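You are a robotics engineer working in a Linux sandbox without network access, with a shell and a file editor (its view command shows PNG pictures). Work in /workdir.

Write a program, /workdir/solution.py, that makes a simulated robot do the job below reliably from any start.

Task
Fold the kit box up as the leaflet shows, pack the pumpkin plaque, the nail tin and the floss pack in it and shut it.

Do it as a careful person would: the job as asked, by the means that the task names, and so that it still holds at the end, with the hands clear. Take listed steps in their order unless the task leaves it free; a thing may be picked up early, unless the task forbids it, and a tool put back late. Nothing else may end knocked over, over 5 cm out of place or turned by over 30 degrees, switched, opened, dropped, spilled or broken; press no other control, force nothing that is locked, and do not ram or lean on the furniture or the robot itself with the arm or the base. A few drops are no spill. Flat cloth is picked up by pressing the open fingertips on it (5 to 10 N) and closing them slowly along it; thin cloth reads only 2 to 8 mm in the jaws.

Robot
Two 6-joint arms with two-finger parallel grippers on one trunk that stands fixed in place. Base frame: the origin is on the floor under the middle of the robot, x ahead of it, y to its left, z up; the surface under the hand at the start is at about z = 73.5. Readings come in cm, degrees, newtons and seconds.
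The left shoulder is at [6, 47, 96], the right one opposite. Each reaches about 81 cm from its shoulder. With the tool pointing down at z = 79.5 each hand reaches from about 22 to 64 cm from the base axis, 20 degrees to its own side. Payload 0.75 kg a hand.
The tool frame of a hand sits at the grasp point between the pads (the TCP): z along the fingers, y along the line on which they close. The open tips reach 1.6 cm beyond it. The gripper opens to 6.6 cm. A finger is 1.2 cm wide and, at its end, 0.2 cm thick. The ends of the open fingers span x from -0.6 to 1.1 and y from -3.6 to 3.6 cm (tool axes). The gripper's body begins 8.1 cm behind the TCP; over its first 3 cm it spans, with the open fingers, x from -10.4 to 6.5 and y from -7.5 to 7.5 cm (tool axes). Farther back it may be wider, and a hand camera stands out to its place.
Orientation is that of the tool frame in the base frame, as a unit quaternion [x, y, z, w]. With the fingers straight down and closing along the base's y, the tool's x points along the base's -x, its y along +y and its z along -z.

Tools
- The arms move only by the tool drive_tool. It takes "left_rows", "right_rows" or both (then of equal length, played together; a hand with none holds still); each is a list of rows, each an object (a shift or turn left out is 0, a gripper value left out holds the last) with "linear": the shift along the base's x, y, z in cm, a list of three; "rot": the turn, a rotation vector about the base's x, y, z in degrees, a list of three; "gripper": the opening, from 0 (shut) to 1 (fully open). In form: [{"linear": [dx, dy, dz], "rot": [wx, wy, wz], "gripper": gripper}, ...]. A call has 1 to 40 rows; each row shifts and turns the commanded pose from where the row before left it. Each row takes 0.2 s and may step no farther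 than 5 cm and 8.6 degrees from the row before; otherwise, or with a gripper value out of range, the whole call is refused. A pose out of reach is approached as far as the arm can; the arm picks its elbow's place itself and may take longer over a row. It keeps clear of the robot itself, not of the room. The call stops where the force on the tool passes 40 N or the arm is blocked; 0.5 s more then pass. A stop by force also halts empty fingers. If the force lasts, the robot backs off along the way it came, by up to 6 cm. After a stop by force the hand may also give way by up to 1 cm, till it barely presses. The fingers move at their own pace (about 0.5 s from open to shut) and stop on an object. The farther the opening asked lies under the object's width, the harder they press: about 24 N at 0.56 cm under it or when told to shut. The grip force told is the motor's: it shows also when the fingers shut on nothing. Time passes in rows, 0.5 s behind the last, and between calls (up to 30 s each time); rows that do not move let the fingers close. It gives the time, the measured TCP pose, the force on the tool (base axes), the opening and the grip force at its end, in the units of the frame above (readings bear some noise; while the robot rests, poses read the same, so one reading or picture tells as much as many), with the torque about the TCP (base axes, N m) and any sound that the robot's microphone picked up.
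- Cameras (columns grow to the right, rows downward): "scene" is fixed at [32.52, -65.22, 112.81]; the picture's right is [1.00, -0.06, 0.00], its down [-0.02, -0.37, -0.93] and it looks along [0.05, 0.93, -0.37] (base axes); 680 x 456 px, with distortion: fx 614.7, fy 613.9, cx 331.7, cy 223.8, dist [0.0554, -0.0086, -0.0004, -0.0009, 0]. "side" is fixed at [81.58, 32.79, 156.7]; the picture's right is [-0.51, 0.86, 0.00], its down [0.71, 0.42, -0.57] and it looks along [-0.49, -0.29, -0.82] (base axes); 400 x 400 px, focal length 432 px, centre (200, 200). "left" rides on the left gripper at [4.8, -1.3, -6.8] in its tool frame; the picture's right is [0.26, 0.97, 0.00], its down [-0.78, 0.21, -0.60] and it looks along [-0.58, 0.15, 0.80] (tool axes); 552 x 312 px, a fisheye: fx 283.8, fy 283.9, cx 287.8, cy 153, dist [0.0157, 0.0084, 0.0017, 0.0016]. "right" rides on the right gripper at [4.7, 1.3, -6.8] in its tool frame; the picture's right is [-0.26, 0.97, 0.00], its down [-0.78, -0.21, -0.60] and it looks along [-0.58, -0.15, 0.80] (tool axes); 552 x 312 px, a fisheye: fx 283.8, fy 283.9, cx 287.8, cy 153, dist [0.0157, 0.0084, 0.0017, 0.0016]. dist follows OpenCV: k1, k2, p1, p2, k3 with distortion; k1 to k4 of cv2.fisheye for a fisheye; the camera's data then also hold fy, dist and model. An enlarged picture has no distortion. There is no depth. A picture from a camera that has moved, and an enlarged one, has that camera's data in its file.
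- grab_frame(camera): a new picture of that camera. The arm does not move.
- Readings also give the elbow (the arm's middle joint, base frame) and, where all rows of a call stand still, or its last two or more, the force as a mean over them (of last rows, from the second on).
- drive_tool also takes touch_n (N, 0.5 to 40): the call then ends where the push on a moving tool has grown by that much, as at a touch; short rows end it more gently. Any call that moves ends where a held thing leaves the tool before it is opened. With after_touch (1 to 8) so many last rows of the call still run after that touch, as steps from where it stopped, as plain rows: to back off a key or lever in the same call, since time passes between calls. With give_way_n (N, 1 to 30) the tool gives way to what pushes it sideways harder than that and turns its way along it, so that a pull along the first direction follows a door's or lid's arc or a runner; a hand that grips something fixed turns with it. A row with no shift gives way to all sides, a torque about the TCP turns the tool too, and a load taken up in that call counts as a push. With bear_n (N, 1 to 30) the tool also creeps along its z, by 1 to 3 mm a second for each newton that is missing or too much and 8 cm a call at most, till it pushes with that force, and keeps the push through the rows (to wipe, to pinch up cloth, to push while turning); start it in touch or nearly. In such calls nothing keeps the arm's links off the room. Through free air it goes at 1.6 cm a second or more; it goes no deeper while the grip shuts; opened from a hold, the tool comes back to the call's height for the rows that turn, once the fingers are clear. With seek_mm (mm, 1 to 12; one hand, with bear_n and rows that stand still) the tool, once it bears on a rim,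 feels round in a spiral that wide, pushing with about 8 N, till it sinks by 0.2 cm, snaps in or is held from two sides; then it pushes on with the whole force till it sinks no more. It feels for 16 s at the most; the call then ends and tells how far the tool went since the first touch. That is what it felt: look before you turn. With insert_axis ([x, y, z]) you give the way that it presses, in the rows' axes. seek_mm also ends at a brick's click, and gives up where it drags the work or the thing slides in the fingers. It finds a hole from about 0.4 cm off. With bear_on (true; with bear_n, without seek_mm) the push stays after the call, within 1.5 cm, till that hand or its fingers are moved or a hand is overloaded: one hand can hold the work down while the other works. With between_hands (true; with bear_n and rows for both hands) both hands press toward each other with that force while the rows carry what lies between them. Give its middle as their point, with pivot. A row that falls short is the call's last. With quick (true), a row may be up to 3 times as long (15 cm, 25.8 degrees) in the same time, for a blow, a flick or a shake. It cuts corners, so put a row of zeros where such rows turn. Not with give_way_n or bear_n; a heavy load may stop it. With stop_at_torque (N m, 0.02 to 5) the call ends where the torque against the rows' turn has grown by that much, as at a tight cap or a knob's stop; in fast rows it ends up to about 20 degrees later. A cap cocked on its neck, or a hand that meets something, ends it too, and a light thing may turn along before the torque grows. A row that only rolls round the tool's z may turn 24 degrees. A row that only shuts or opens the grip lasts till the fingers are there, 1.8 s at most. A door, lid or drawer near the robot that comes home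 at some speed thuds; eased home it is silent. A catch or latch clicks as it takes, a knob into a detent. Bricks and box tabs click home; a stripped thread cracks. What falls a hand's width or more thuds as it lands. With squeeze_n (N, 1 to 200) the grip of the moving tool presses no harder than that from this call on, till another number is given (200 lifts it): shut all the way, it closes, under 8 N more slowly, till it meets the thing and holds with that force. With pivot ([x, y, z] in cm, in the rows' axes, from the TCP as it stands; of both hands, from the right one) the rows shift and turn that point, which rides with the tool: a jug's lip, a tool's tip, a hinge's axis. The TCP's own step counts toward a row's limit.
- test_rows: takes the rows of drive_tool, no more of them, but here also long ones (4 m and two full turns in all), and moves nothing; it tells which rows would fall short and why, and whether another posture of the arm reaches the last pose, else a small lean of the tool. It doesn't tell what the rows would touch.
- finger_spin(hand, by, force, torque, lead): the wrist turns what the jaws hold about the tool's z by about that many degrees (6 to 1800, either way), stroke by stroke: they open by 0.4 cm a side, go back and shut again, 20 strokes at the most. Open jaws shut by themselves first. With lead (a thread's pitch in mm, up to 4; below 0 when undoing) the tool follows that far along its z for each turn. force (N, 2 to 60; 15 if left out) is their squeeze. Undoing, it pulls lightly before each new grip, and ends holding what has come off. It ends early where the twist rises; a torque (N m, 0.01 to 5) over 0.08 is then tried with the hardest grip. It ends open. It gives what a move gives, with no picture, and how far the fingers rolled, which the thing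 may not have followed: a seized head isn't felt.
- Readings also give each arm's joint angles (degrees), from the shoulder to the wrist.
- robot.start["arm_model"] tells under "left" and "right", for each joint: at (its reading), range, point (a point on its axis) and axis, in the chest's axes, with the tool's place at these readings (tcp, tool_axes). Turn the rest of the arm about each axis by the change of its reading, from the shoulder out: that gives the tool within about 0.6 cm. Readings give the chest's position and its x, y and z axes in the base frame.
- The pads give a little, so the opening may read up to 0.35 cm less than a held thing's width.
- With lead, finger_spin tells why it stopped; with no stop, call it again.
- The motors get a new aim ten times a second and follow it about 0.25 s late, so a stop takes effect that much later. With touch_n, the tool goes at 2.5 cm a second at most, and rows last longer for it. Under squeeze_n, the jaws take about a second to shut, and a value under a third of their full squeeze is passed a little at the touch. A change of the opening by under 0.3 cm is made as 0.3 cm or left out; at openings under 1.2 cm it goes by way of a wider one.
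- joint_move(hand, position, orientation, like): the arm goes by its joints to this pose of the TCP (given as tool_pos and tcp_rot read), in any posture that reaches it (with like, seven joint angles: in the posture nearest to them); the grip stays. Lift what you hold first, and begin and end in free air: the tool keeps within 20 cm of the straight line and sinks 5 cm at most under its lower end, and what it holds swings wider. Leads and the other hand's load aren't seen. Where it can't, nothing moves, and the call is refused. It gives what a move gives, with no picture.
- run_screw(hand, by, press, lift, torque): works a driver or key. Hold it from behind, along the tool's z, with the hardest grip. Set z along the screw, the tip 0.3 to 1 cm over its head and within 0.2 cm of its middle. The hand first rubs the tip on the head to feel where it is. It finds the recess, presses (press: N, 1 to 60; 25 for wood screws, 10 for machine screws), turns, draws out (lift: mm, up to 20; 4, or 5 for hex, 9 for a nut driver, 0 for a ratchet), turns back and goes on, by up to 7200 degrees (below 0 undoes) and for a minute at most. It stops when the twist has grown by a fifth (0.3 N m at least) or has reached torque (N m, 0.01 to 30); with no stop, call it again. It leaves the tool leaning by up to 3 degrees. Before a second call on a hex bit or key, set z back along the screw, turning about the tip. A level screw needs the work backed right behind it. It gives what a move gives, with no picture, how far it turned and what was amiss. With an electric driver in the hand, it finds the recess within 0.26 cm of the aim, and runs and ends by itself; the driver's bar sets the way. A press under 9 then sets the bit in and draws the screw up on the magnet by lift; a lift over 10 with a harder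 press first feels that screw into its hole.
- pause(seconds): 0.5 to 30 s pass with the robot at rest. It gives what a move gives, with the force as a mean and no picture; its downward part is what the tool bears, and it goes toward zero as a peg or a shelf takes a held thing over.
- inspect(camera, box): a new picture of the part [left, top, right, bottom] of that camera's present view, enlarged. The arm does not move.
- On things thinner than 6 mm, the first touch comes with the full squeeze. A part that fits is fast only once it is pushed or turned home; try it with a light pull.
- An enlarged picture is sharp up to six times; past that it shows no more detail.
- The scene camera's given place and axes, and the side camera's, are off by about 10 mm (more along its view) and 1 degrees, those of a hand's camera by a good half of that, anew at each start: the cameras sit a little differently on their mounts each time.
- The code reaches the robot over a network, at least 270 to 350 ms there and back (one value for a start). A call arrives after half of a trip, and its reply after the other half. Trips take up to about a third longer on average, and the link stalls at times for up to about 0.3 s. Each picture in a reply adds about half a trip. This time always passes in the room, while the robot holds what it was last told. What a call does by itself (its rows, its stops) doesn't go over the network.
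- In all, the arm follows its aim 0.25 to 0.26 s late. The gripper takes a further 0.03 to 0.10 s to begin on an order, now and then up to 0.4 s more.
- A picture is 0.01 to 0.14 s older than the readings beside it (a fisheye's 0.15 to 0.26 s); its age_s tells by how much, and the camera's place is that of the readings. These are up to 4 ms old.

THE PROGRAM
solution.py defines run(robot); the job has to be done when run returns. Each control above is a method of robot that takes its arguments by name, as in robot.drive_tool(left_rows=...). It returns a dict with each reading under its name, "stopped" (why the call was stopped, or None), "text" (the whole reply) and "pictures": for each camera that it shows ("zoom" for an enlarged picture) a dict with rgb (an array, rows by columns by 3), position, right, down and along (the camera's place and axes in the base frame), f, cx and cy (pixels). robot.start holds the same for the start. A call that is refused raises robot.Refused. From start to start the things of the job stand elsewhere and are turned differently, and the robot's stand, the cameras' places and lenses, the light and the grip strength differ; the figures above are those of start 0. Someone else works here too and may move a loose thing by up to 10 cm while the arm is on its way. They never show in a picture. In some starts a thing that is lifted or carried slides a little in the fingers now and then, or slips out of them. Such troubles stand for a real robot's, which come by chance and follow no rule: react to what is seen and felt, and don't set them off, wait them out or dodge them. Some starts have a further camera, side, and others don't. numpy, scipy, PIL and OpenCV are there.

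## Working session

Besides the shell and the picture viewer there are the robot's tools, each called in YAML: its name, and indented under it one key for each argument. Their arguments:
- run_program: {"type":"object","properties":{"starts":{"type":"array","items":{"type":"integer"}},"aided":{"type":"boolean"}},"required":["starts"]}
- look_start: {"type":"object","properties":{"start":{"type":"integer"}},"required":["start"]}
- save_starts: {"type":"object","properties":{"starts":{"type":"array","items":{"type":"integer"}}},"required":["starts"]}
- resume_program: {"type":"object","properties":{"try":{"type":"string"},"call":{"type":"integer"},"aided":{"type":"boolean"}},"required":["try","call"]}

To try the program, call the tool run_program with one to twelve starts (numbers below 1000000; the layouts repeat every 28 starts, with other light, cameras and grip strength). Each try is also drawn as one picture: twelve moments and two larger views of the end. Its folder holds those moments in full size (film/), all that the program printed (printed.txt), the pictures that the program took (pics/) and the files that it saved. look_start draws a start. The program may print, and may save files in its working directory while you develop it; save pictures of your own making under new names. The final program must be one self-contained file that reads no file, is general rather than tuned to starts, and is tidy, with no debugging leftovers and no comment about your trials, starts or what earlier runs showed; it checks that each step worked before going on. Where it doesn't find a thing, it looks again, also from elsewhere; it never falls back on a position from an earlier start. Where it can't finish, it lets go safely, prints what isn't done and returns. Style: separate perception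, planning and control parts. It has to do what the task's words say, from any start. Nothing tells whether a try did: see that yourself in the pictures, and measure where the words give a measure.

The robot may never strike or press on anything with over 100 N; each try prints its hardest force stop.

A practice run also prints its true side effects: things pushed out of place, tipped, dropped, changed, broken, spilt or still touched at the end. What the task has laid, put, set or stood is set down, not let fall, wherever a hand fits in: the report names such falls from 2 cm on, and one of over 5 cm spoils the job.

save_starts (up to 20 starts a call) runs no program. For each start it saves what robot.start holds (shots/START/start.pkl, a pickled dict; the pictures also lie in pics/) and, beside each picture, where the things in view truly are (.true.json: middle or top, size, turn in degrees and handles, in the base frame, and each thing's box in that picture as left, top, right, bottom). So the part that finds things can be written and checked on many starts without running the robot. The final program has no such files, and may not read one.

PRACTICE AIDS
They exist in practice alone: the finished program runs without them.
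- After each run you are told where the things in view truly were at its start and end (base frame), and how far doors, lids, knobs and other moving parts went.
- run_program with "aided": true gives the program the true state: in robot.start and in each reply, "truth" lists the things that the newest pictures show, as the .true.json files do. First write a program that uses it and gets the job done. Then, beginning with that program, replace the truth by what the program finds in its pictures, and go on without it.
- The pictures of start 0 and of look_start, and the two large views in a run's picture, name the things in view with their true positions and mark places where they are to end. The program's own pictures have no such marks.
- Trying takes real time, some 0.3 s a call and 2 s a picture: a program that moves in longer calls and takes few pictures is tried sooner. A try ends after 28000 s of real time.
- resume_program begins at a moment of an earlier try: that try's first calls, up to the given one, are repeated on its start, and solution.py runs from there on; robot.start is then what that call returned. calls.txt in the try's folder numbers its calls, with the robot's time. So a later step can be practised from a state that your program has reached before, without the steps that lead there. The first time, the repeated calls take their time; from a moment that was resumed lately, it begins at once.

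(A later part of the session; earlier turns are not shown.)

```bash
cd /workdir; cat src/d_fit.py src/e_arm.py
```

```text
# ---------------------------------------------------------------- perception: fitting the box to a picture
def card_colour(rgb):
    """About 0 for grey, white and green, 0.1 to 0.25 for the card."""
    return (rgb[..., 0] - rgb[..., 2]) / (rgb.sum(-1) + 40)


def first_hit(eye, points, frames):
    """Where the ray from the eye through each point first meets card (1 at the point), per panel."""
    hits = np.full((len(PANELS), len(points)), np.inf)
    for row, (name, panel) in zip(hits, PANELS.items()):
        back = inv(frames[name])
        start = apply(back, eye)
        way = apply(back, points) - start
        t = (np.sign(start[2]) * HALF_CARD - start[2]) / (way[:, 2] + 1e-9)
        met = (t > 0) & panel.holds(start[:2] + t[:, None] * way[:, :2])
        row[met] = t[met]
    return hits


class Rims:
    """The rims of the card's faces that a camera (pose in the box frame) should see, as points in its picture."""

    def __init__(self, view, camera, angles, only=None):
        frames, eye = panel_frames(angles), camera[:3, 3]
        keep = np.ones(len(EDGE_OWNER), bool) if only is None else np.isin(EDGE_OWNER, only)
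        owner = EDGE_OWNER[keep]
        poses = np.array(list(frames.values()))[owner]
        normal, face = np.einsum('nij,nj->ni', poses[:, :3, :3], EDGE_NORMAL[keep]), poses[:, :3, 2]
        middle = np.einsum('nij,nj->ni', poses[:, :3, :3], EDGE_POINT[keep]) + poses[:, :3, 3]
        sight = unit(eye - middle)
        facing = np.sum(face * sight, 1)
        points = middle + np.sign(facing)[:, None] * HALF_CARD * face
        pixels, along, out = (view.pixels(apply(inv(camera), points + 0.02 * d))
                              for d in (0, np.cross(face, normal), normal))
        across = unit((along - pixels) @ [[0, 1], [-1, 0]])
        across *= np.sign(np.sum((out - pixels) * across, 1))[:, None]
        keep = view.sees(pixels) & (np.abs(facing) > 0.12)
        hits = first_hit(eye, points[keep], frames)
        hits[owner[keep], np.arange(keep.sum())] = np.inf
        keep[keep] = hits.min(0, initial=np.inf) > 0.99
        self.view, self.owner, self.points = view, owner[keep], points[keep]
        self.pixels, self.across = pixels[keep], across[keep]
        backed = first_hit(eye, (points + 0.15 * normal)[keep], frames).min(0, initial=np.inf) < np.inf
        self.either_way = backed & (np.sum(normal * sight, 1)[keep] < 0.2)

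    def measure(self, reach, blur):
        """How far (pixels) from each point the picture has a fitting edge, and its contrast."""
        steps = np.arange(-reach - 4, reach + 4.1, 0.5)
        pixels = self.pixels[:, None] + self.across[:, None] * steps[:, None]
        rgb = gaussian_filter1d(self.view.sample(pixels), 2 * blur, axis=1)
        slope, inner = -np.gradient(rgb, axis=1)[:, 8:-8] * 5 * blur, rgb[:, 4:-12]
        fall = slope[..., 0]
        contrast = np.where(self.either_way[:, None], np.abs(fall), np.maximum(fall, fall - slope[..., 2]))
        contrast = contrast / (inner[..., 0] + 30) * (card_colour(inner) > 0.035) * self.view.sees(pixels[:, 8:-8])
        steps, rows = steps[8:-8], np.arange(len(pixels))
        peak = (contrast >= np.roll(contrast, 1, 1)) & (contrast >= np.roll(contrast, -1, 1))
        merit = peak * np.sqrt(np.maximum(contrast, 0)) * (1 - 0.6 * (steps / (reach + 1)) ** 2)
        best = merit[:, 1:-1].argmax(1) + 1
        a, b, c = (contrast[rows, best + i] for i in (-1, 0, 1))
        return steps[best] + 0.5 * np.clip(0.5 * (a - c) / (a - 2 * b + c - 1e-9), -1, 1), b * peak[rows, best]


def moved_by(hinge):
    """Numbers of the panels that turn with this hinge."""
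    names = [hinge]
    for name, panel in PANELS.items():
        if panel.parent in names:
            names.append(name)
    return [list(PANELS).index(name) for name in names]


def search_angle(view, camera, angles, hinge, low, high):
    """The angle of one hinge at which the picture shows most of its panels' rims."""
    def merit(angle):
        offset, contrast = Rims(view, camera, {**angles, hinge: angle}, moved_by(hinge)).measure(3, 1.0)
        return np.sum(np.minimum(contrast / 0.15, 1) * np.exp(-(offset / 2.5) ** 2) - 0.3)
    return max(np.arange(low, high + 0.1, 2.0), key=merit)


def fit_rims(view, camera, angles, slack, reach):
    """Move the box and its hinges till the rims lie on the picture's edges.

    slack holds the standard deviations: under 'box' those of the box's twist, under 'camera' those of
    the camera's, else of hinge angles. Gives the two twists, the angles, their covariance, the share
    of the rims that was found and their number.
    """
    hinges = [name for name in slack if name in PANELS]
    prior = 1 / np.r_[slack['box'], slack['camera'], [slack[name] for name in hinges]] ** 2
    x, reaches = np.zeros(len(prior)), [r for r in (40, 30, 20, 14, 9, 6, 4, 3, 2.5) if r <= reach]
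    for reach in reaches + [2.5]:
        now = {**angles, **{name: angles.get(name, 0) + d for name, d in zip(hinges, x[12:])}}
        lens = inv(twist(x[:6])) @ camera @ twist(x[6:12])
        rims, frames = Rims(view, lens, now), panel_frames(now)
        offset, contrast = rims.measure(reach, max(0.8, reach / 12))
        local = apply(inv(lens), rims.points)
        pull = np.stack([np.sum((view.pixels(local + 1e-3 * e) - rims.pixels) * rims.across, 1) for e in np.eye(3)], 1) * 1e3
        pull_box = pull @ lens[:3, :3].T
        columns = [pull_box, np.radians(np.cross(rims.points, pull_box)), -pull, -np.radians(np.cross(local, pull))]
        for name in hinges:
            axis, point = frames[name][:3, :3] @ PANELS[name].axis, apply(frames[name], PANELS[name].hinge)
            columns.append(np.radians(np.cross(rims.points - point, pull_box) @ axis * np.isin(rims.owner, moved_by(name)))[:, None])
        jacobian, scale, step = np.hstack(columns), max(0.7, reach / 5), 0 * x
        for _ in range(6):
            miss = offset - jacobian @ step
            weight = np.clip(contrast / 0.15, 0, 1) * (contrast > 0.04) / (1 + (miss / scale) ** 2) / (2 * scale) ** 2
            information = jacobian.T @ (jacobian * weight[:, None]) + np.diag(prior)
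            step = np.linalg.solve(information, jacobian.T @ (weight * offset) - prior * x)
        x = x + step
    found = (np.abs(miss) < 1.5) & (contrast > 0.04)
    now = {**angles, **{name: angles.get(name, 0) + d for name, d in zip(hinges, x[12:])}}
    return Fit(x[:6], x[6:12], now, inv(information), found.sum() / max(len(found), 1), int(found.sum()))


Fit = namedtuple('Fit', 'box camera angles covariance share count')


def on_table(view, camera, xs, ys, height):
    """The picture as it falls on a level plane: colours over the grid xs by ys, and where it is seen."""
    grid = np.stack(np.meshgrid(xs, ys, [height], indexing='ij'), -1)[:, :, 0]
    local = apply(inv(camera), grid)
    pixels = view.pixels(local)
    return view.sample(pixels), view.sees(pixels) & (local[..., 2] > 1)


def find_blank(views):
    """The flat blank's pose, to a centimetre or two, from (view, camera pose) pairs; and the share of it that showed."""
    xs, ys = np.arange(-15.0, 100), np.arange(-45.0, 85)
    votes = np.zeros((len(xs), len(ys)), np.float32)
    for view, camera in views:
        rgb, seen = on_table(view, camera, xs, ys, TABLE + 2 * HALF_CARD)
        votes += seen * np.where((card_colour(rgb) > 0.06) & (rgb[..., 0] > 1.04 * rgb[..., 1]), 1, -1)
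    grid = np.stack(np.meshgrid(*[np.arange(-36.0, 37)] * 2, indexing='ij'), -1).reshape(-1, 2)
    best = (-np.inf, None)
    for yaw in range(-180, 180, 3):
        flat = grid @ turn(Z, yaw)[:2, :2]
        shape = np.any([p.holds(flat) for p in PANELS.values()], 0).reshape(73, 73).astype(np.float32)
        ring = cv2.dilate(shape, np.ones((5, 5))) - shape
        score = cv2.matchTemplate(np.clip(votes, -1, 1), shape - 0.5 * ring, cv2.TM_CCORR) / shape.sum()
        i, j = np.unravel_index(score.argmax(), score.shape)
        if score[i, j] > best[0]:
            best = (score[i, j], lying(xs[i + 36], ys[j + 36], yaw))
    return best[1], best[0]


def lying(x, y, yaw):
    """The frame of the box when it lies on the table there."""
    return frame(turn(Z, yaw), (x, y, TABLE + HALF_CARD))


def place_of(pose):
    return np.array([pose[0, 3], pose[1, 3], np.degrees(np.arctan2(pose[1, 0], pose[0, 0]))])


# ---------------------------------------------------------------- the arms' geometry
# An arm is 'left' or 'right'. Its hand's pose is that of the frame between the fingers' ends, with the tool's axes.
SIGN = {'left': -1, 'right': 1}
UPPER_ARM, UPPER_BEND, FOREARM, WRIST_TO_TCP = 30.59, 11.23, 30.0, 20.0
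ENDS = frame(origin=(0.36, 0, 1.41))
OPEN, FINGER_HALF_WIDTH = 6.6, 0.48
JOINT_RANGE = np.array([[-175, -104, 2, -175, 0, -175], [175, 70, 178, 175, 126, 175]])


def shoulder(side):
    return np.array([6.0, -47.0 * SIGN[side], 96.0])


def links(side, q):
    """Axes of the six joints, a point on each, and the hand's pose."""
    s, top = SIGN[side], shoulder(side)
    swing = turn(Z, s * q[0])
    forearm = swing @ turn(Y, q[1] + q[2])
    rolled = forearm @ turn(Z, s * q[3])
    hand = rolled @ turn(Y, q[4]) @ turn(Z, s * q[5])
    elbow = top + swing @ turn(Y, q[1] + UPPER_BEND)[:, 2] * UPPER_ARM
    wrist = elbow + forearm[:, 2] * FOREARM
    axes = np.array([s * Z, swing[:, 1], swing[:, 1], s * forearm[:, 2], rolled[:, 1], s * hand[:, 2]])
    return axes, np.array([top, top, elbow, wrist, wrist, wrist]), frame(hand, wrist + hand[:, 2] * WRIST_TO_TCP) @ ENDS


def joint_angles(side, hand):
    """The joints for a pose of the hand; beyond reach, those of the stretched arm."""
    s = SIGN[side]
    wrist = apply(hand @ inv(ENDS), -WRIST_TO_TCP * Z) - shoulder(side)
    span = np.linalg.norm(wrist)
    rise, drop = (np.degrees(np.arccos(np.clip((a * a + span * span - b * b) / (2 * a * span), -1, 1)))
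                  for a, b in ((UPPER_ARM, FOREARM), (FOREARM, UPPER_ARM)))
    swing, slant = np.degrees([np.arctan2(wrist[1], wrist[0]), np.arctan2(np.hypot(*wrist[:2]), wrist[2])])
    rest = (turn(Z, swing) @ turn(Y, slant + drop)).T @ hand[:3, :3]
    roll, bend, spin = np.degrees([np.arctan2(rest[1, 2], rest[0, 2]), np.arccos(np.clip(rest[2, 2], -1, 1)),
                                   np.arctan2(rest[2, 1], -rest[2, 0])])
    return np.array([s * swing, slant - rise - UPPER_BEND, rise + drop + UPPER_BEND, s * roll, bend, s * spin])


def weight_levers(q):
    """How far out the elbow's and the shoulder's load hangs, for 1 at about half a metre."""
    forearm = np.sin(np.radians(q[1] + q[2]))
    return np.array([(UPPER_ARM * np.sin(np.radians(q[1] + UPPER_BEND)) + FOREARM * forearm) / 50, forearm])


# Balls (x, y, z, radius) round the hand that the robot keeps clear of its own beam.
HAND_BALLS = np.array([(x, s * y, z, r) for s in (-1, 1) for x, y, z, r in (
    (-0.2, 3.2, -2.7, 2.5), (-0.2, 3.3, -7.0, 3.8), (-0.3, 4.3, -10.3, 4.3), (-9.4, 1.1, -12.1, 3.2),
    (-6.0, 0.0, -13.0, 3.0), (4.6, 1.1, -9.4, 2.4), (2.9, 0.0, -13.2, 3.4))])
BEAM_EDGE, BEAM_TOP, BEAM_BOTTOM, FOOT_RADIUS = 17.0, 82.5, 77.5, 11.0


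def leeway(side, q):
    """How far the arm is from its joints' ends, its singular poses and the robot's body; about in cm."""
    centres = apply(links(side, q)[2], HAND_BALLS[:, :3])
    beam = np.hypot(np.maximum(centres[:, 0] - BEAM_EDGE, 0), np.maximum(centres[:, 2] - BEAM_TOP, 0))
    beam += np.minimum(centres[:, 0] - BEAM_EDGE, 0) * (centres[:, 2] < BEAM_TOP)
    foot = np.linalg.norm((centres - shoulder(side))[:, :2], axis=1) - FOOT_RADIUS
    joints = np.minimum(q - (-170, -100, 26, -160, 9, -170), (170, 68, 172, 160, 122, 170) - q) / 4
    return min(joints.min(), (np.minimum(beam, foot) - HAND_BALLS[:, 3]).min() - 0.6)


def downward(yaw=0.0, lean=0.0, toward=0.0):
    """The hand's axes: fingers down and closing along y turned by yaw, then leant with the wrist toward that heading."""
    return turn(turn(Z, toward)[:, 1], lean) @ turn(Z, yaw) @ np.diag([-1.0, 1, -1])


def finger_hull(sign, opening):
    depth = np.linspace(0, 8.5, 7)[:, None]
    edges = [((-0.5, 0, 0), (-0.36, 0.06, -1)), ((0.5, 0, 0), (0.25, 0.06, -1)),
             ((-0.5, 0.2, 0), (-0.36, 0.5, -1)), ((0.5, 0.2, 0), (0.25, 0.5, -1))]
    return (np.vstack([start + depth * way for start, way in edges]) + Y * opening / 2) * (1, sign, 1)


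def finger_outline():
    """Points on the open fingers' outline near their ends, as the hand's camera sees it, and its direction there."""
    depth, across = np.linspace(0.3, 2.5, 8)[:, None], np.linspace(-0.3, 0.3, 4)[:, None]
    far, near = np.array([-0.35, 0.095, -1]), np.array([0.197, 0.45, -1])
    points = np.vstack([depth * far - 0.485 * X, across * X, depth * near + (0.485, 0.2, 0)]) + 3.26 * Y
    ways = np.vstack([0 * depth - far, 0 * across + X, 0 * depth + near])
    return np.vstack([points, points * (1, -1, 1)]), np.vstack([ways, ways * (-1, 1, -1)])


# ---------------------------------------------------------------- perception: calibrating an arm and its camera
class Calibration:
    """Errors of the joints' readings (6), the camera's mount (6), the arm's height (1) and its sag (2).

    The anchor ties the arm's frame to that of the other arm.
    """
    SPREAD = np.array([0.01, 1, 1, 2.5, 2, 2] + [0.7] * 3 + [0.6] * 3 + [0.2, 0.4, 0.4])

    def __init__(self, side, lens, errors=np.zeros(15), anchor=np.eye(4)):
        self.side, self.nominal_lens, self.errors, self.anchor = side, lens, errors, anchor
        self.lens, self.stand = lens @ twist(errors[6:12]), anchor @ frame(origin=errors[12] * Z)

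    def anchored(self, shift):
        return Calibration(self.side, self.nominal_lens, self.errors, shift @ self.anchor)

    def offsets(self, q):
        return self.errors[:6] + np.r_[0, self.errors[13:] * weight_levers(q), 0, 0, 0]

    def hand(self, q):
        """The hand's true pose at these readings."""
        return self.stand @ links(self.side, q + self.offsets(q))[2]

    def readings(self, hand):
        q = joint_angles(self.side, inv(self.stand) @ hand)
        return q - self.offsets(q)

    def joints_of(self, view):
        return joint_angles(self.side, view.pose @ inv(self.nominal_lens))

    def camera(self, view):
        return self.hand(self.joints_of(view)) @ self.lens

    def finger_pixels(self, view):
        points, ways = finger_outline()
        pixels, ahead = (view.pixels(apply(inv(self.lens), p)) for p in (points, points + 0.01 * ways))
        return pixels, unit(ahead - pixels) @ [[0, -1], [1, 0]]

    def finger_edges(self, view, reach):
        """Where the picture goes from dark finger to bright ground near each point of the outline."""
        pixels, across = self.finger_pixels(view)
        steps = np.arange(-reach, reach + 0.1, 0.25)
        slope = gaussian_filter1d(view.sample(pixels[:, None] + across[:, None] * steps[:, None]).mean(-1), 3, order=1)
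        return pixels + across * steps[slope.argmax(1)][:, None]

    def refined(self, sightings, box, fingers=None):
        """The calibration and the box's pose that explain the sightings (joints, camera in the box frame, covariance).

        fingers is a view of the open fingers against a bright ground. Also gives each sighting's misfit.
        """
        roots = [np.linalg.cholesky(inv(covariance + np.diag([0.06] * 3 + [0.12] * 3) ** 2)).T for *_, covariance in sightings]

        def unpack(x):
            return Calibration(self.side, self.nominal_lens, x[:15], self.anchor), box @ frame(turn(Z, x[17]), (*x[15:17], 0))

        def misses(x, edges):
            trial, pose = unpack(x)
            parts = [root @ untwist(inv(pose @ camera) @ trial.hand(q) @ trial.lens)
                     for (q, camera, _), root in zip(sightings, roots)]
            if edges is not None:
                pixels, across = trial.finger_pixels(fingers)
                parts.append(np.sum((pixels - edges) * across, 1) / 0.7)
            return np.concatenate(parts + [x / np.r_[self.SPREAD, 5, 5, 10]])

        x = np.r_[self.errors, 0, 0, 0]
        for reach in (None, None, None) if fingers is None else (None, 14, 14, 10, 6, 4, 3):
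            edges = reach and unpack(x)[0].finger_edges(fingers, reach)
            miss = misses(x, edges)
            jacobian = np.stack([misses(x + 1e-4 * e, edges) - miss for e in np.eye(18)], 1) * 1e4
            step = 0 * x
            for robust in (np.inf, 8, 4, 3, 2):
                weight = 1 / (1 + ((miss + jacobian @ step) / robust) ** 2)
                weight[-18:] = 1
                step = -np.linalg.solve(jacobian.T @ (jacobian * weight[:, None]), jacobian.T @ (weight * miss))
            x = x + step
        return *unpack(x), np.linalg.norm(misses(x, None)[:-18].reshape(-1, 6), axis=1)
```

```bash
cd /workdir; cat src/g_ctrl.py src/h_crease.py src/k_job.py
```

```text
# ---------------------------------------------------------------- control
class Trouble(Exception):
    """A step did not go as planned; the caller may look again and retry."""


# A way point: the hand's pose, the opening asked (cm), and the force (N) that the hand's point 'at' shall exert.
Step = namedtuple('Step', 'pose opening push at', defaults=(None, np.zeros(3), np.zeros(3)))


class Link:
    """The robot, with its newest readings."""

    def __init__(self, robot):
        self.robot, self.readings = robot, robot.start

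    def call(self, tool, **arguments):
        try:
            self.readings = getattr(self.robot, tool)(**arguments)
        except self.robot.Refused as refusal:
            raise Trouble(f'{tool} was refused: {refusal}') from None
        return self.readings

    def picture(self, camera):
        return View(self.robot.grab_frame(camera=camera)['pictures'][camera])


class Arm:
    """Drives one hand to true poses, making up for calibration, sag, friction and the joints' softness."""
    STIFFNESS = np.array([0.75, 5, 4, 1, 2, 0.5])
    FRICTION = np.array([0.02, 0.75, 0.38, 0.1, 0.2, 0.1])

    def __init__(self, link, side):
        self.link, self.side = link, side
        self.calibration = Calibration(side, inv(self.told_pose()) @ View(link.robot.start['pictures'][side]).pose)
        self.squeeze = 200
        self.restart(self.told_pose())
        self.resync()

    def reading(self, name):
        return np.array(self.link.readings[f'{self.side}_{name}'], float)

    def told_pose(self):
        return frame(Rotation.from_quat(self.reading('tcp_rot')).as_matrix(), self.reading('tool_pos')) @ ENDS

    def pose(self):
        return self.calibration.hand(joint_angles(self.side, self.told_pose()))

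    def aim(self):
        return self.calibration.hand(self.q)

    def opening(self):
        return float(self.reading('grip_width'))

    def force(self):
        """The force that the world exerts on the hand."""
        return self.reading('mean force' if f'{self.side}_mean force' in self.link.readings else 'ft_force')

    def torque_about(self, point):
        """The world's torque on the hand (N m) about a point given in the hand's frame."""
        lever = self.told_pose()[:3, :3] @ (-ENDS[:3, 3] - point) / 100
        return self.reading('ft_torque') + np.cross(lever, self.reading('ft_force'))

    def restart(self, sent):
        """Go on from where the hand is, with this as the pose that the motors were last given."""
        self.sent, self.q = sent, joint_angles(self.side, self.told_pose())
        self.drag, self.strain, self.push, self.excess = np.zeros(6), np.zeros(6), np.zeros(3), np.zeros(3)

    def command(self, q):
        sag = np.r_[0, np.array([1.22, 0.42]) * weight_levers(q), 0, 0.08, 0]
        friction = self.FRICTION * self.drag * np.interp(np.linalg.norm(self.push), (0, 10), (1, 0.45))
        return links(self.side, q - sag + friction + self.strain)[2]

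    def resync(self):
        """In free air: give the motors an absolute pose, so that their aim is known exactly."""
        self.restart(self.sent)
        tcp = self.command(self.q) @ inv(ENDS)
        self.link.call('joint_move', hand=self.side, position=tcp[:3, 3].tolist(),
                       orientation=Rotation.from_matrix(tcp[:3, :3]).as_quat().tolist(),
                       like=self.reading('joint angles').tolist())
        self.sent = tcp @ ENDS

    def trim(self):
        """In free air: take what is left of the tracking error into the next rows."""
        self.sent = self.command(joint_angles(self.side, self.told_pose()))

    def row(self, step):
        q = self.calibration.readings(step.pose)
        axes, points, hand = links(self.side, q)
        strain = np.sum(axes * np.cross(apply(hand, step.at) - points, step.push), 1) / 100 / self.STIFFNESS
        self.drag = np.clip(self.drag + (q - self.q + 0.3 * (strain - self.strain)) / 0.06, -1, 1)
        self.q, self.strain, self.push = q, strain, np.asarray(step.push, float)
        before, self.sent = self.sent @ inv(ENDS), self.command(q)
        after = self.sent @ inv(ENDS)
        row = {'linear': (after - before)[:3, 3].tolist(), 'rot': rotvec(after[:3, :3] @ before[:3, :3].T).tolist()}
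        return row if step.opening is None else {**row, 'gripper': float(np.clip(step.opening / OPEN, 0, 1))}

    def move(self, *steps, speed=2.5, spin=6.0, rest=0, squeeze=None, carrying=False):
        """Go straight through the way points (speed in cm and spin in degrees a row), then rest for so many rows."""
        way, start, push = [], self.aim(), self.push
        for step in steps:
            swing = rotvec(step.pose[:3, :3] @ start[:3, :3].T)
            first, last = apply(start, step.at), apply(step.pose, step.at)
            count = int(np.ceil(max(np.linalg.norm(last - first) / speed, np.linalg.norm(swing) / spin,
                                    np.linalg.norm(step.push - push) / 8, 0.5) - 0.01))
            for part in np.arange(1, count + 1) / count:
                axes = turn(swing, part) @ start[:3, :3]
                pose = frame(axes, first + part * (last - first) - axes @ step.at)
                way.append(step._replace(pose=pose, push=push + part * (step.push - push)))
            start, push = step.pose, step.push
        way += way[-1:] * rest
        while way:
            way = way[self.send(way[:40], squeeze, carrying):]

    def send(self, way, squeeze, carrying):
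        """Drive one row per way point; gives the number that were done."""
        options = {} if squeeze in (None, self.squeeze) else {'squeeze_n': squeeze}
        self.squeeze = squeeze or self.squeeze
        reply = self.link.call('drive_tool', **{self.side + '_rows': [self.row(step) for step in way]}, **options)
        stop, short = reply['stopped'], [reply[key] for key in reply if 'out of reach' in key]
        if not stop and not short:
            return len(way)
        self.restart(self.told_pose())
        let_go = stop and re.search(r'row (\d+).*held thing', stop)
        if let_go and not carrying:
            return max(int(let_go[1]) - 1, 1)
        if not stop:
            self.trim()
        raise Trouble(f'the {self.side} hand fell short: {stop or short[0]}')

    def bear(self, *steps, **options):
        """Move while pressing on something; what the force then reads beyond the push is eased in later steps."""
        self.move(*[step._replace(push=step.push + self.excess) for step in steps], **options)
        self.excess = np.clip(self.excess + 0.6 * Z * (self.force() + steps[-1].push), -7, 7)

    def travel(self, pose, opening=None, floor=TABLE + 14):
        """Rise to the floor's height, swing over by the joints, and go straight down to the pose."""
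        start = self.aim()
        over = [frame(origin=max(floor - p[2, 3], 0) * Z) @ p for p in (start, pose)]
        first, last = (self.calibration.readings(p) for p in over)
        way = [self.calibration.hand(first + part * (last - first)) for part in np.linspace(0, 1, 9)[1:-1]]
        way = [frame(origin=max(floor - p[2, 3], 0) * Z) @ p for p in way]
        self.move(Step(over[0]), *[Step(p, opening) for p in way + [over[1], pose]], speed=3.2, spin=6.5, rest=1, squeeze=200)

    def can_reach(self, pose, margin=2.0):
        q = self.calibration.readings(pose)
        return bool(np.all(q > JOINT_RANGE[0] + margin) and np.all(q < JOINT_RANGE[1] - margin) and q[2] > 24)

    def leeway(self, poses):
        """The least leeway on the way through these poses; a joint that would pass its end leaves none."""
        qs = np.array([self.calibration.readings(pose) for pose in poses])
        return -5.0 if np.any(np.abs(np.diff(qs, axis=0)) > 180) else min(leeway(self.side, q) for q in qs)

    def viewpoint(self, target, axes, distance, toward=(0, -0.1, 1)):
        """The hand's pose from which its camera sees the target in that direction, so far away."""
        return frame(axes, target - axes @ apply(self.calibration.lens, distance * unit(np.array(toward, float))))

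    def look(self, margin=5):
        """A picture with the fingers masked, and the camera's true pose."""
        view = self.link.picture(self.side)
        for sign in (-1, 1):
            view.hide(apply(inv(self.calibration.lens), finger_hull(sign, self.opening())), margin)
        return view, self.calibration.camera(view)


# ---------------------------------------------------------------- planning: strokes that fold a panel up from the table
FLOOR = 0.2
FACE_LEAN = 5.0


def set_after(angle):
    """The angle that a crease springs back to."""
    return max(0.62 * (angle - 14), 0)


class Crease:
    """Poses of a hand that works across a hinge whose parent panel lies flat.

    The inner finger stands on the parent, inset from the hinge, and holds the blank down; the outer one
    moves the panel. The hand leans inward about the inner finger's end. flip tells which finger is the inner one.
    """

    def __init__(self, box, hinge, flip):
        panel = PANELS[hinge]
        self.frame = box @ frame(np.column_stack([-panel.outward, np.cross(Z, -panel.outward), Z]), panel.hinge)
        self.flip, self.depth = flip, panel.depth

    def step(self, inset, lean, opening, asked=None, press=0, height=FLOOR, skew=0):
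        axes = turn(Y, lean) @ turn(Z, skew) @ turn(X, skew) @ downward(-90 * self.flip)
        at = np.array([-FINGER_HALF_WIDTH * np.sign(skew), opening / 2, 0]) * self.flip
        return Step(self.frame @ frame(axes, (inset, 0, height) - axes @ at), asked, -press * Z, at)

    def inset_for(self, angle):
        """The widest inset at which the open fingers take the panel between them."""
        out, up = self.depth * np.cos(np.radians(angle)), self.depth * np.sin(np.radians(angle))
        return min(6.15 - out - 0.1 * (angle > 5), self.depth + 0.7)

    def closing_way(self, inset, first, last, max_lean):
        """Angles, leans and openings by which the outer finger takes the panel from first as near to last as it can."""
        way, inner = [], np.array([inset, FLOOR])
        for angle in np.linspace(first, last, int((last - first) / 5) + 2):
            c, s = np.cos(np.radians(angle)), np.sin(np.radians(angle))
            along, outward = np.array([-c, s]), np.array([-s, -c])
            tip, edge = (r * along + HALF_CARD * outward - inner for r in (2.8, self.depth))
            lean = np.clip(min(angle - 72, np.degrees(np.arctan2(tip[1], -tip[0]))), 0, max_lean)
            closing, finger = turn(Z, -lean)[:2, :2].T
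            opening = -edge @ closing - edge @ finger * np.tan(np.radians(FACE_LEAN))
            if angle - lean > 90 - FACE_LEAN:
                opening = (inner @ outward - HALF_CARD) / (closing @ outward)
                if (inner - opening * closing) @ along < 2.0 or edge @ closing > -0.2:
                    break
            way.append((angle, lean, opening))
        return way


# ---------------------------------------------------------------- the job
class Job:
    def __init__(self, robot):
        self.link = Link(robot)
        self.left, self.right = Arm(self.link, 'left'), Arm(self.link, 'right')
        self.box, self.angles = None, {}

    def park(self, arm):
        arm.travel(frame(downward(), (33, 32 * -SIGN[arm.side], TABLE + 26)), OPEN)

    def find_box(self):
        views = []
        for y, lean in ((14, 22), (26, 28), (2, 15)):
            self.left.travel(frame(downward(0, lean, 0), (31, y, TABLE + 26)), OPEN)
            views.append(self.left.look(25))
            self.box, share = find_blank(views)
            if share > 0.55:
                return
        raise Trouble('the blank was not found')

    def calibrate(self, arm, target, attitudes):
        """Find the errors of an arm and its camera from pictures of the flat blank; gives the blank's pose as it sees it."""
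        box, sightings, views = self.box, [], []
        for index, attitude in enumerate(attitudes):
            pose = arm.viewpoint(apply(box, target), downward(*attitude), 30 if index == 0 else 24, (0, -0.15, 1))
            while not arm.can_reach(pose):
                pose[:3, 3] += unit(shoulder(arm.side) + 20 * X - pose[:3, 3])
            arm.travel(pose, OPEN, floor=TABLE + 10)
            view, camera = arm.look(25)
            camera = inv(box) @ camera
            fit = fit_rims(view, camera, self.angles, {'box': [1e-3] * 6, 'camera': [1.5] * 3 + [4] * 3}, 40 if index < 3 else 20)
            views.append(view)
            if fit.share > 0.75 and fit.count > 80:
                sightings.append((arm.calibration.joints_of(view), camera @ twist(fit.camera), fit.covariance[6:12, 6:12]))
                arm.calibration, box, _ = arm.calibration.refined(sightings, box)
        if len(sightings) < 4:
            raise Trouble(f'the {arm.side} camera saw too little of the blank')
        views[0].rgb = np.percentile([view.rgb for view in views], 85, axis=0).astype(np.float32)
        arm.calibration, box, misfit = arm.calibration.refined(sightings, box, views[0])
        note('calibrated', arm.side, arm.calibration.errors.round(1), misfit.round(1), place_of(box))
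        return box

    def set_up(self):
        self.park(self.right)
        self.find_box()
        self.box = self.calibrate(self.left, (0, 2, 0), [
            (0, 20, 0), (60, 20, 80), (0, 35, 90), (0, 15, -90), (-90, 30, 0), (-90, 30, 180), (-170, 20, 170)])
        self.park(self.left)
        seen = self.calibrate(self.right, (0, -8, 0), [
            (0, 25, -90), (50, 5, -120), (90, 25, -120), (140, 15, 180), (90, 10, 0), (-30, 35, -120)])
        self.right.calibration = self.right.calibration.anchored(self.box @ inv(seen))
        self.park(self.right)

    def observe(self, arm, ranges=None, shift=1.0):
        """Update the box's pose from a picture, and the angles of the hinges named, each within its range."""
        view, camera = arm.look()
        ranges = ranges or {}
        slack = {'box': [shift, shift, 1e-3, 1e-3, 1e-3, 4 * shift], 'camera': [0.08] * 3 + [0.15] * 3}
        for hinge, (low, high) in ranges.items():
            self.angles[hinge] = search_angle(view, inv(self.box) @ camera, self.angles, hinge, low, high)
            slack[hinge] = 8
        fit = fit_rims(view, inv(self.box) @ camera, self.angles, slack, 20)
        self.box, self.angles = self.box @ twist(fit.box), fit.angles
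        note('seen', place_of(self.box), {k: round(self.angles[k], 1) for k in ranges}, round(fit.share, 2), fit.count)
        return fit
```

```bash
cd /workdir; cat tools/use_a.py tools/use_b.py tools/use_c.py tools/use_d.py tools/e.py tools/dev.py tools/mk.py tools/lg tools/lib.py tools/mont.py
```

```text
def ang(h):
    n={'inner':'inner wall','flap':'lid flap','left wing':'left lid wing','right wing':'right lid wing','front':'front wall','top':'wall top','back':'back wall'}.get(h,h)
    t=DEV['truth'].get('kit box '+n,{}); return round(t.get('now',-99)) if t.get('n',0)>=DEV['n'] else '?'
def brief(a,c,h,skew=0):
    at=c.step(0,0,a.opening(),skew=skew).at; p=apply(inv(c.frame)@a.pose(),at)
    return f"| {ang(h)}{'+'+str(ang('top')) if h=='inner' else ''} u{p[0]:.1f} w{a.opening():.1f} g{a.reading('grip_force'):.0f} N{a.force()[2]:.0f}"
def land(a, c, inset, lean, N, skew=0):
    a.move(Step(c.step(inset, lean, OPEN, height=1.2, skew=skew).pose, OPEN), rest=1, squeeze=200); a.trim(); a.excess *= 0
    a.bear(c.step(inset, lean, OPEN, skew=skew), c.step(inset, lean, OPEN, press=N*.5, skew=skew), speed=.6)
def unwind(a, c, inset, lean, skew=0):
    w = a.opening(); a.excess *= 0
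    ws = np.r_[w, w, np.linspace(w, OPEN, 8)[1:], OPEN]; leans = lean*np.r_[1, .9, np.linspace(.9, 0, 9)[1:]]
    a.move(*[c.step(inset, l, x, asked, 12, skew=skew) for l, x, asked in zip(leans, ws, [None]*3+list(ws[2:]))],
           c.step(inset, 0, OPEN, OPEN, 0, skew=skew), c.step(inset, 0, OPEN, height=7, skew=skew))
def roll(a,c,h,inset,tops,N,skew,log):
    for d in tops:
        w = a.opening(); a.bear(c.step(inset, d, w, w-.7, N, skew=skew), spin=2.5); log+=[brief(a,c,h,skew)]
    note(*log, a.excess); unwind(a, c, inset, d, skew)
def scoop(a, c, h, N=25, F=12, skew=0):
    inset = c.inset_for(0); S = lambda lean, w, asked=None, n=N: c.step(inset, lean, w, asked, n, skew=skew)
    load = lambda: a.torque_about(S(0, a.opening()).at) @ c.frame[:3,1]
    log=[h,'scoop']
    lean = -1.2; land(a, c, inset, lean, N, skew=skew)
    while lean > -7:
        lean -= .6; a.bear(S(lean, OPEN, n=.7*N), rest=1)
        if load() > .4: break
    for k in range(4):
        lean += .8 if k==0 else .3; a.bear(S(lean, OPEN))
        if load() < .2: break
    a.bear(S(lean, 6.3, 5.2), rest=5, squeeze=4)
    for k in range(6):
        lean -= .4; a.bear(S(lean, 6.3))
        if load() > .5: break
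    a.bear(S(lean+2.5, 6.3),spin=1); a.bear(S(lean+2.5, 6.3), rest=3, squeeze=F)
    roll(a,c,h,inset,(5,14,24,35,46),N,skew,log)
def hoist(a,c,h,angle,N=22):
    inset=c.inset_for(angle); land(a,c,inset,0,N); log=[h,'hoist',inset]
    a.bear(c.step(inset,0,OPEN,None,N)); a.bear(c.step(inset,0,6.0,5.2,N),rest=4,squeeze=12)
    roll(a,c,h,inset,(14,30,46),N,0,log)
def close(a,c,h,angle,target,max_lean=38,N=20):
    inset=c.inset_for(angle); way=c.closing_way(inset,angle,target,max_lean); land(a,c,inset,0,N); log=[h,'close',inset]
    for part in np.array_split(np.array(way),3):
        a.bear(*[c.step(inset,lean,w-.15,w-.5,N) for _,lean,w in part],rest=1); log+=[brief(a,c,h),f'({part[-1,0]:.0f},{part[-1,1]:.0f},{part[-1,2]:.1f})']
    note(*log); unwind(a,c,inset,way[-1][1]); return way[-1][0]
def fold(job,h,flip,target,want):
    a=job.left; c=Crease(job.box,h,flip); a.travel(c.step(2,15,OPEN,height=11).pose,OPEN,floor=TABLE+10); job.observe(a)
    for k in range(6):
        c=Crease(job.box,h,flip); angle=job.angles.get(h,0)
        if angle>want: break
        a.move(Step(c.step(c.inset_for(angle),0,OPEN,height=7).pose))
        if angle<3: scoop(a,c,h)
        elif angle<30: hoist(a,c,h,angle)
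        else: close(a,c,h,angle,target)
        true_angles(job)
        a.move(Step(c.step(2,15,OPEN,height=11).pose),rest=1); job.observe(a,{h:(0,120)}); true_angles(job)
def slide(job, goal):
    a=job.left; R=downward(-90); d=np.r_[unit(np.array(goal)-job.box[:2,3]),0]; G=lambda B,z,N=0,f=0:Step(B@frame(R,(0,0,z+.15)),OPEN,N*(f*d-Z))
    a.travel(G(job.box,1.5).pose,OPEN); a.trim(); a.move(G(job.box,0),G(job.box,0,12),speed=.7,rest=1)
    job.box=lying(*goal,place_of(job.box)[2]); a.move(G(job.box,0,14,.3),speed=1,rest=1); st(a,'slid'); a.move(G(job.box,0),G(job.box,3))
def peek(job, target=(0,0,0), ranges=None, att=(0,20,0), d=24):
    a=job.left; a.travel(a.viewpoint(apply(job.box,target),downward(*att),d),OPEN,floor=TABLE+10); return job.observe(a,ranges)
class Corner:
    def __init__(self, box, ear, flip):
        s, t = np.sign(PANELS[ear].hinge[:2])
        self.box, self.flip = box, flip
        self.origin, self.axes = np.array([s*7.65, t*7.35]), np.diag([-s, -t])
    def step(self, anchor, point, press=0, height=FLOOR, lean=5, bias=0, tilt=0):
        a, p = (self.origin + self.axes @ v for v in (anchor, point))
        d = a - p; w = min(np.linalg.norm(d)/np.cos(np.radians(lean)), OPEN); heading = np.degrees(np.arctan2(d[1], d[0]))
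        way = np.r_[unit(d), 0]; hand = np.linalg.det(self.axes)
        axes = turn(way, tilt*hand) @ downward(heading - 90*self.flip, lean, heading); at = np.array([0, w/2*self.flip, 0])
        height = height + FINGER_HALF_WIDTH*np.sin(np.radians(abs(tilt)))
        return Step(self.box @ frame(axes, (*a, height) - axes @ at), w + bias, -press*Z, at)
def polar(theta, r): return r*np.array([np.sin(np.radians(theta)), -np.cos(np.radians(theta))])
def sweep(job, h, N=22, parts=4, end_u=2.7):
    a = job.left; side = h.split()[0]+' side'; t0 = job.angles.get(h, 0); n = polar(t0+90, 1); thales = t0 < 33
    start = polar(t0, 3.0 if thales else 5.2) - n*(max(5*np.cos(np.radians(job.angles[side]))*n[0], 0) + .5); anchor = start + OPEN*n
    way = [(start, 2, 0)]
    if thales:
        for t in np.arange(t0-4, 175, 5.):
            m = polar(t+90, 1); w = anchor@m + .1
            if w < .55: break
            way.append((anchor - w*m, 3, 0))
    else:
        for t in np.arange(t0-4, 175, 6.):
            p = polar(t, np.interp(t-t0, (0, 30, 100), (5.2, 4.4, 4.0)))
            if t > 110 and (np.linalg.norm(p-anchor) > OPEN or p[0] < end_u): break
            way.append((p, np.interp(t-t0, (0, 30), (3, 9)), 0))
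    best = None
    for flip in (1, -1):
        c = Corner(job.box, h, flip); room = a.leeway([c.step(anchor, p, lean=l, tilt=x).pose for p, l, x in way])
        if best is None or room > best[0]: best = (room, c)
    c = best[1]; S = lambda i, **k: c.step(anchor, way[i][0], lean=way[i][1], tilt=way[i][2], **k)
    high = c.step(anchor-1.2*n, start-1.2*n, height=6.5, lean=2, tilt=way[0][2])
    a.travel(high.pose, OPEN, floor=TABLE+7); a.trim(); a.move(S(0, height=1.2), rest=1); a.trim(); a.excess *= 0
    a.bear(S(0), S(0, press=N*.5), speed=.6); a.bear(S(0, press=N)); log = [h, c.flip, best[0], ang(h), ang(side)]
    for part in np.array_split(np.arange(1, len(way)), parts):
        a.bear(*[S(i, press=N) for i in part], rest=1); log += ['|', way[part[-1]][0].round(1), ang(h), ang(side), f'w{a.opening():.1f}/{S(part[-1]).opening:.1f} g{a.reading("grip_force"):.0f}']
    note(*log); a.excess *= 0
    back = list(range(len(way)-1, 1, -2))+[1]
    a.move(*[S(i, press=14) for i in back], S(1)); a.move(S(1, height=7))
def tuck(job, h, N=22):
    a = job.left; side = h.split()[0]+' side'; t0 = job.angles[h]; n = polar(t0+90, 1)
    start = polar(t0, 4.2) - .8*n; anchor = np.array([6.3, min(3.2, start[1]+np.sqrt(6.5**2-(6.3-start[0])**2))])
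    way = [(start, 2)] + [(polar(t, np.interp(t, (t0, 170), (4.2, 3.7))), np.interp(t, (t0, 110, 160), (3, 8, 22))) for t in np.linspace(t0-4, 172, 19)]
    room, flip = max((a.leeway([Corner(job.box, h, f).step(anchor, p, lean=l).pose for p, l in way]), f) for f in (1, -1)); c = Corner(job.box, h, flip)
    S = lambda i, **k: c.step(anchor, way[i][0], lean=way[i][1], **k)
    a.travel(S(0, height=7).pose, OPEN, floor=TABLE+7); a.trim(); a.move(S(0, height=1.2), rest=1); a.trim(); a.excess *= 0
    a.bear(S(0), S(0, press=N*.5), speed=.6); a.bear(S(0, press=N)); log = [h, c.flip, room, ang(h), ang(side)]
    for part in np.array_split(np.arange(1, len(way)), 4):
        a.bear(*[S(i, press=N) for i in part], rest=1); log += ['|', ang(h), ang(side), f'w{a.opening():.1f}/{S(part[-1]).opening:.1f}']
    note(*log); a.excess *= 0
    a.move(*[S(i, press=14) for i in list(range(len(way)-1, 1, -2))+[1]], S(1)); a.move(S(1, height=7))
def face_pose(box, angles, h, r, lean, flip, along=0):
    """Hand with its ends on panel h, r from the hinge; lean is the fingers' angle to the panel."""
    P = PANELS[h]; F = box @ panel_frames(angles)[h]
    local = frame(np.column_stack([-P.outward, np.cross(Z, -P.outward), Z]), P.hinge)
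    return F @ local @ frame(turn(Y, -90 + lean) @ downward(-90*flip), (-r, along, 0))
def haul(job, goal, h='left side'):
    a = job.left; goal = lying(*goal)
    G = lambda B, f, r=3.6: face_pose(B, job.angles, f[0], r, 3, f[1])
    room, f = max((a.leeway([G(job.box, f), G(goal, f)]), f) for f in [(h, s) for s in (1, -1) for h in ('left side', 'right side')])
    a.travel(G(job.box, f, 7), 3.4, floor=TABLE+10); a.trim(); a.move(Step(G(job.box, f)), rest=1); a.move(Step(G(job.box, f), 0), rest=4, squeeze=15)
    w = a.opening(); a.move(Step(G(goal, f)), rest=1, speed=1.5, spin=4); job.box = goal
    a.move(Step(G(goal, f), 3.0), rest=1); a.move(Step(G(goal, f, 8))); note('hauled', room, w)
def nudge(job, h, N=14):
    a = job.left; angle = job.angles[h]
    best = max((a.leeway([Crease(job.box, h, f).step(3.5, 0, 6).pose]), f) for f in (1, -1)); c = Crease(job.box, h, best[1]); inset = c.inset_for(angle)-.3
    a.travel(c.step(inset, 0, OPEN, height=7).pose, OPEN, floor=TABLE+7); land(a, c, inset, 2, N)
    a.bear(c.step(inset, 2, OPEN, None, N), *[c.step(inset, 2, w, w, N) for w in np.linspace(OPEN, inset+.1, 5)], rest=1); note('nudge', best)
    a.move(*[c.step(inset, 2, w, w, N) for w in np.linspace(inset+.1, OPEN, 4)], c.step(inset, 2, OPEN), c.step(inset, 2, OPEN, height=7))
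def crease_for(job, h, top=46):
    a = job.left
    room, f = max((a.leeway([Crease(job.box, h, f).step(1, l, 6).pose for l in (0, top/2, top)]), f) for f in (1, -1)); c = Crease(job.box, h, f)
    if h == 'inner': c.depth = 4.98
    c.room = room; return c
def pin(job, point, lean=30, N=25):
    a = job.left; p = np.r_[point, FLOOR+.1]
    G = lambda yaw, z=0: job.box @ frame(downward(yaw, lean, 90), p + z*Z)
    room, yaw = max((a.leeway([G(y)]), y) for y in (0, 180))
    a.travel(G(yaw, 1.5), 0.2, floor=TABLE+9); a.trim(); a.excess *= 0
    a.bear(Step(G(yaw)), Step(G(yaw), None, -N*.6*Z), speed=.6); a.bear(Step(G(yaw), None, -N*Z)); note('pin', room, a.force())
def unpin(job):
    a = job.left; p = a.aim(); a.move(Step(p), Step(frame(origin=2*Z)@p), Step(frame(origin=9*Z+job.box[:3,1]*3)@p))
def heading2(d): return np.array([-np.cos(np.radians(d)), np.sin(np.radians(d))])
def roll_step(c, front, top, inner, r, lean, w, fx=0, fz=0):
    way = front+top+inner; I = 5.31*heading2(front) + .68*heading2(front+top); E = I + 4.98*heading2(way)
    flank = max(way, 114+lean); tip = E - (4.98-r)*heading2(flank) + np.interp(way, (150, 230), (.35, .15))*heading2(flank-90)
    snug = (tip[0]+.15)/np.cos(np.radians(lean))
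    if way > 160: w = snug + w
    s = c.step(tip[0], lean, w, w, height=tip[1]); return s._replace(push=c.frame[:3,:3]@(fx,0,fz))
def between(keys, n):
    keys = np.array(keys, float); return [a+(b-a)*t for a,b in zip(keys,keys[1:]) for t in np.arange(1,n+1)/n]
def front_log(a, c):
    s = c.step(0,0,a.opening()); p = apply(inv(c.frame)@a.pose(), s.at); e = apply(inv(c.frame)@a.aim(), s.at); F = (c.frame[:3,:3].T@a.force()).round()
    return f"|{ang('front')},{ang('top')},{ang('inner')} s{ang('left side')},{ang('right side')} e{ang('left front ear')},{ang('right front ear')} p{p[::2].round(1)} d{(p-e)[::2].round(1)} F{F[::2]} w{a.opening():.1f} g{a.reading('grip_force'):.0f}"
def tipstep(c, along, x, z, lean, fx=0, fz=0):
    return Step(c.frame@frame(turn(Y,lean)@downward(-90*c.flip),(x,-along,z)), 0, c.frame[:3,:3]@(fx,0,-fz))
def tiplog(a,c): return f"{(inv(c.frame)@a.pose())[[0,2],3].round(1)} F{(c.frame[:3,:3].T@a.force()).round()[::2]}"
def lock_front(job, xr=3, xl=-3.5):
    a, b = job.right, job.left; i0 = job.angles['inner']
    def on(front, top, inner, r, lean, fx=0, fz=0):
        way = front+top+inner; E = 5.31*heading2(front) + .68*heading2(front+top) + 4.98*heading2(way)
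        flank = max(way, 114+lean); return (*(E - (4.98-r)*heading2(flank) + .35*heading2(flank-90)), lean, fx, fz)
    U = [on(0,0,i0,3.4,-30), on(8,4,i0+9,3.4,-30), on(25,8,48,3.3,-30,2), on(45,9,52,3.3,-30,3), on(68,9,52,3.3,-30,3), on(45,3,i0,3.3,-32), on(15,0,i0,3.3,-40)]
    W = [on(15,0,i0,1,-50), on(35,0,i0,1,-50), on(55,2,i0+2,1,-50,2), on(75,3,i0+4,1,-50,2), on(91,4,i0+6,1,-50,3,1), (1.6,6.5,-50,3,4), (2.0,5.8,-50,3,8), (2.0,5.5,-50,3,18)]
    room, f = max((a.leeway([tipstep(Crease(job.box,'front',f), xr, *w).pose for w in U+W]), f) for f in (1,-1)); c = Crease(job.box,'front',f)
    V = [(4.6,8,38,0,0),(4.4,4.6,38,0,3),(4.05,3.6,38,-2,4),(3.1,2.55,38,-4,4),(1.85,1.85,38,-6,3),(1.0,1.5,38,-8,3)]
    room2, f2 = max((b.leeway([tipstep(Crease(job.box,'front',f), xl, *w).pose for w in V]), f) for f in (1,-1)); d = Crease(job.box,'front',f2); note('room', room, f, room2, f2)
    R = lambda w: tipstep(c, xr, *w); L = lambda w: tipstep(d, xl, *w); log = lambda: note(front_log(a,c).split(' p')[0], 'R', tiplog(a,c), 'L', tiplog(b,c))
    first = R(U[0]); first = first._replace(pose=frame(origin=-job.box[:3,1]*1.2)@first.pose)
    a.travel(frame(origin=4*Z)@first.pose, 0); a.move(first, rest=1); a.trim()
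    for part in (U[:5], U[5:]+W[:1], W[1:4], W[4:5], W[5:6], W[6:7], W[7:]): a.move(*map(R,part), speed=.8, rest=1); log()
    p = b.aim(); b.move(Step(p), Step(frame(origin=2*Z)@p), L((8.5,8,38)), L(V[0]), rest=1); b.trim(); log(); save(job,'held')
    for w in V[1:]: b.move(L(w), speed=.6, rest=1); log()
    for N in (24,30): a.move(R((2.2,5.1,-50,5,N)), rest=2); log()
    b.move(L((1.0,1.2,38,-12,9)), rest=2); log()
    b.move(L((1.2,1.5,38)), *[L(w[:3]) for w in V[-2::-1]], L((8,10,38))); log()
    a.move(R((2.1,5.5,-50)), R((1.5,7.5,-50)), R((-3,11,-45))); log()
def experiment(job):
    pin(job,(-1,1),35); lock_front(job); true_angles(job); job.park(job.right); peek(job); save(job,'front')


# ======== development wrapper
import pickle, base64, builtins, traceback
np.set_printoptions(precision=2, suppress=True, linewidth=200)
DEV = {'n': 0, 'pics': [], 'truth': {}}
def parts():
    o = ''
    for k, t in DEV['truth'].items():
        if k == 'kit box': o = f"[{t['centre'][0]},{t['centre'][1]} {t['yaw']:.0f}" + (f" t{t['tilt']}" if t['tilt'] else '') + o
        elif abs(t.get('now', 0)) > 1.5: o += ' ' + ''.join(w[0] for w in k[8:].split()) + f"={t['now']:.0f}" + ('' if t['n'] >= DEV['n'] - 1 else '?')
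    return o + ']' if o else ''
def note(*a):
    with open('log.txt', 'a') as f: builtins.print(DEV['n'], *[round(float(x), 2) if isinstance(x, (float, np.floating)) else x for x in a], parts(), file=f)
class Counted:
    def __init__(s, r): s.r = r; s.start = r.start; s.Refused = r.Refused
    def __getattr__(s, k):
        def f(**kw):
            r = getattr(s.r, k)(**kw); DEV['n'] += 1
            for t in r.get('truth', []): DEV['truth'][t['name']] = {**t, 'n': DEV['n']}
            for key in r:
                if 'sound' in key or 'heard' in key: note('SOUND', r[key])
            return r
        return f
_look = Arm.look
def look_(self, margin=5):
    v, c = _look(self, margin); j = DEV.get('job')
    with open('views.pkl', 'ab') as f:
        pickle.dump(dict(n=DEV['n'], side=self.side, rgb=v.rgb.astype(np.uint8), hidden=np.packbits(v.hidden), view={k: x for k, x in v.__dict__.items() if k not in ('rgb', 'hidden')}, camera=c, box=j and j.box, angles=j and dict(j.angles), truth=dict(DEV['truth'])), f)
    return v, c
Arm.look = look_
def save(job, tag):
    def arm(a): d = dict(a.__dict__); d.pop('link'); c = d.pop('calibration'); d['cal'] = (c.side, c.nominal_lens, c.errors, c.anchor); return d
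    st = dict(n=DEV['n'], truth=DEV['truth'], left=arm(job.left), right=arm(job.right), job={k: v for k, v in job.__dict__.items() if k not in ('link', 'left', 'right')})
    pickle.dump(st, open(f'state_{tag}.pkl', 'wb')); note('SAVE', tag)
def begin(robot):
    robot = Counted(robot)
    if not STATE:
        job = DEV['job'] = Job(robot); return job
    st = pickle.loads(base64.b64decode(STATE)); job = DEV['job'] = Job.__new__(Job); job.link = Link(robot); job.__dict__.update(st['job']); DEV['n'] = st['n']; DEV['truth'] = st['truth']
    for side in ('left', 'right'):
        a = Arm.__new__(Arm); d = st[side]; a.calibration = Calibration(*d.pop('cal')); a.excess = np.zeros(3); a.__dict__.update(d); a.link = job.link; setattr(job, side, a)
    return job
def true_angles(job):
    names = {'front wall': 'front', 'wall top': 'top', 'inner wall': 'inner', 'back wall': 'back', 'lid flap': 'flap', 'left lid wing': 'left wing', 'right lid wing': 'right wing'}
    for k, t in DEV['truth'].items():
        if 'now' in t: job.angles[names.get(k[8:], k[8:])] = t['now']
def st(arm, tag, F=None):
    F = np.eye(4) if F is None else F; p = inv(F) @ arm.pose(); e = inv(F) @ arm.aim()
    note(tag, 'p', p[:3, 3].round(2), 'e', (p - e)[:3, 3].round(1), rotvec(p[:3, :3] @ e[:3, :3].T).round(1), 'F', (F[:3, :3].T @ arm.force()).round(), 'w', arm.opening(), arm.reading('grip_force'))
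def run(robot):
    job = begin(robot)
    try: experiment(job)
    except Exception as e: note('FAIL', repr(e)[:300], [(f.name, f.lineno) for f in traceback.extract_tb(e.__traceback__)][1:])
# mk.py [run tag]: joins src + dev + tools/e.py into solution.py, optionally with a saved state
import sys,glob,base64,pickle
src=''.join(open(f).read() for f in sorted(glob.glob('/workdir/src/*.py')))
state=''
if len(sys.argv)>2:
    f=glob.glob(f'/workdir/runs/{sys.argv[1]}*/state_{sys.argv[2]}.pkl')[0]; state=base64.b64encode(open(f,'rb').read()).decode(); print(f,'call',pickle.load(open(f,'rb'))['n'])
s=src+open('/workdir/tools/dev.py').read()+f'\nSTATE = {state!r}\n'+''.join(open(f).read() for f in sorted(glob.glob('/workdir/tools/use_*.py')))+open('/workdir/tools/e.py').read()
compile(s,'solution.py','exec'); open('/workdir/solution.py','w').write(s)
#!/bin/bash
# lg [n runs] [grep -v pattern] ; env Q = sed pattern of part names to drop
for d in $(ls -d /workdir/runs/* | tail -${1:-1}); do echo "== $(basename $d)"; grep -v "${2:-^$}" $d/log.txt | sed -E "s/np.float64//g; s/\[ */[/g; s/\. /  /g; s/\.\]/]/g; s/  */ /g; s/ (${Q:-zzz})=[-0-9?]*//g" | cut -c1-${W:-230}; done
import glob,sys,os
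def load(upto='z'):
    g={}
    src=''.join(open(f).read() for f in sorted(glob.glob('/workdir/src/*.py')) if os.path.basename(f)[0]<=upto)
    open('/tmp/joined.py','w').write(src)
    exec(compile(src,'/tmp/joined.py','exec'),g); return g
import sys,cv2,numpy as np,glob
# usage: mont.py cols width files...
cols=int(sys.argv[1]); w=int(sys.argv[2]); fs=sys.argv[3:]
ims=[]
for f in fs:
    im=cv2.imread(f); h=int(w*0.66); s=min(w/im.shape[1],h/im.shape[0]); im=cv2.resize(im,None,fx=s,fy=s,interpolation=cv2.INTER_AREA if s<1 else cv2.INTER_CUBIC)
    o=np.zeros((h,w,3),np.uint8); o[:im.shape[0],:im.shape[1]]=im[:h,:w]
    cv2.putText(o,f.split('/')[-1][:-4],(3,14),0,0.5,(0,0,255),1); ims.append(o)
while len(ims)%cols: ims.append(ims[0]*0)
cv2.imwrite('/workdir/pics/m.png',np.vstack([np.hstack(ims[i:i+cols]) for i in range(0,len(ims),cols)]))
```

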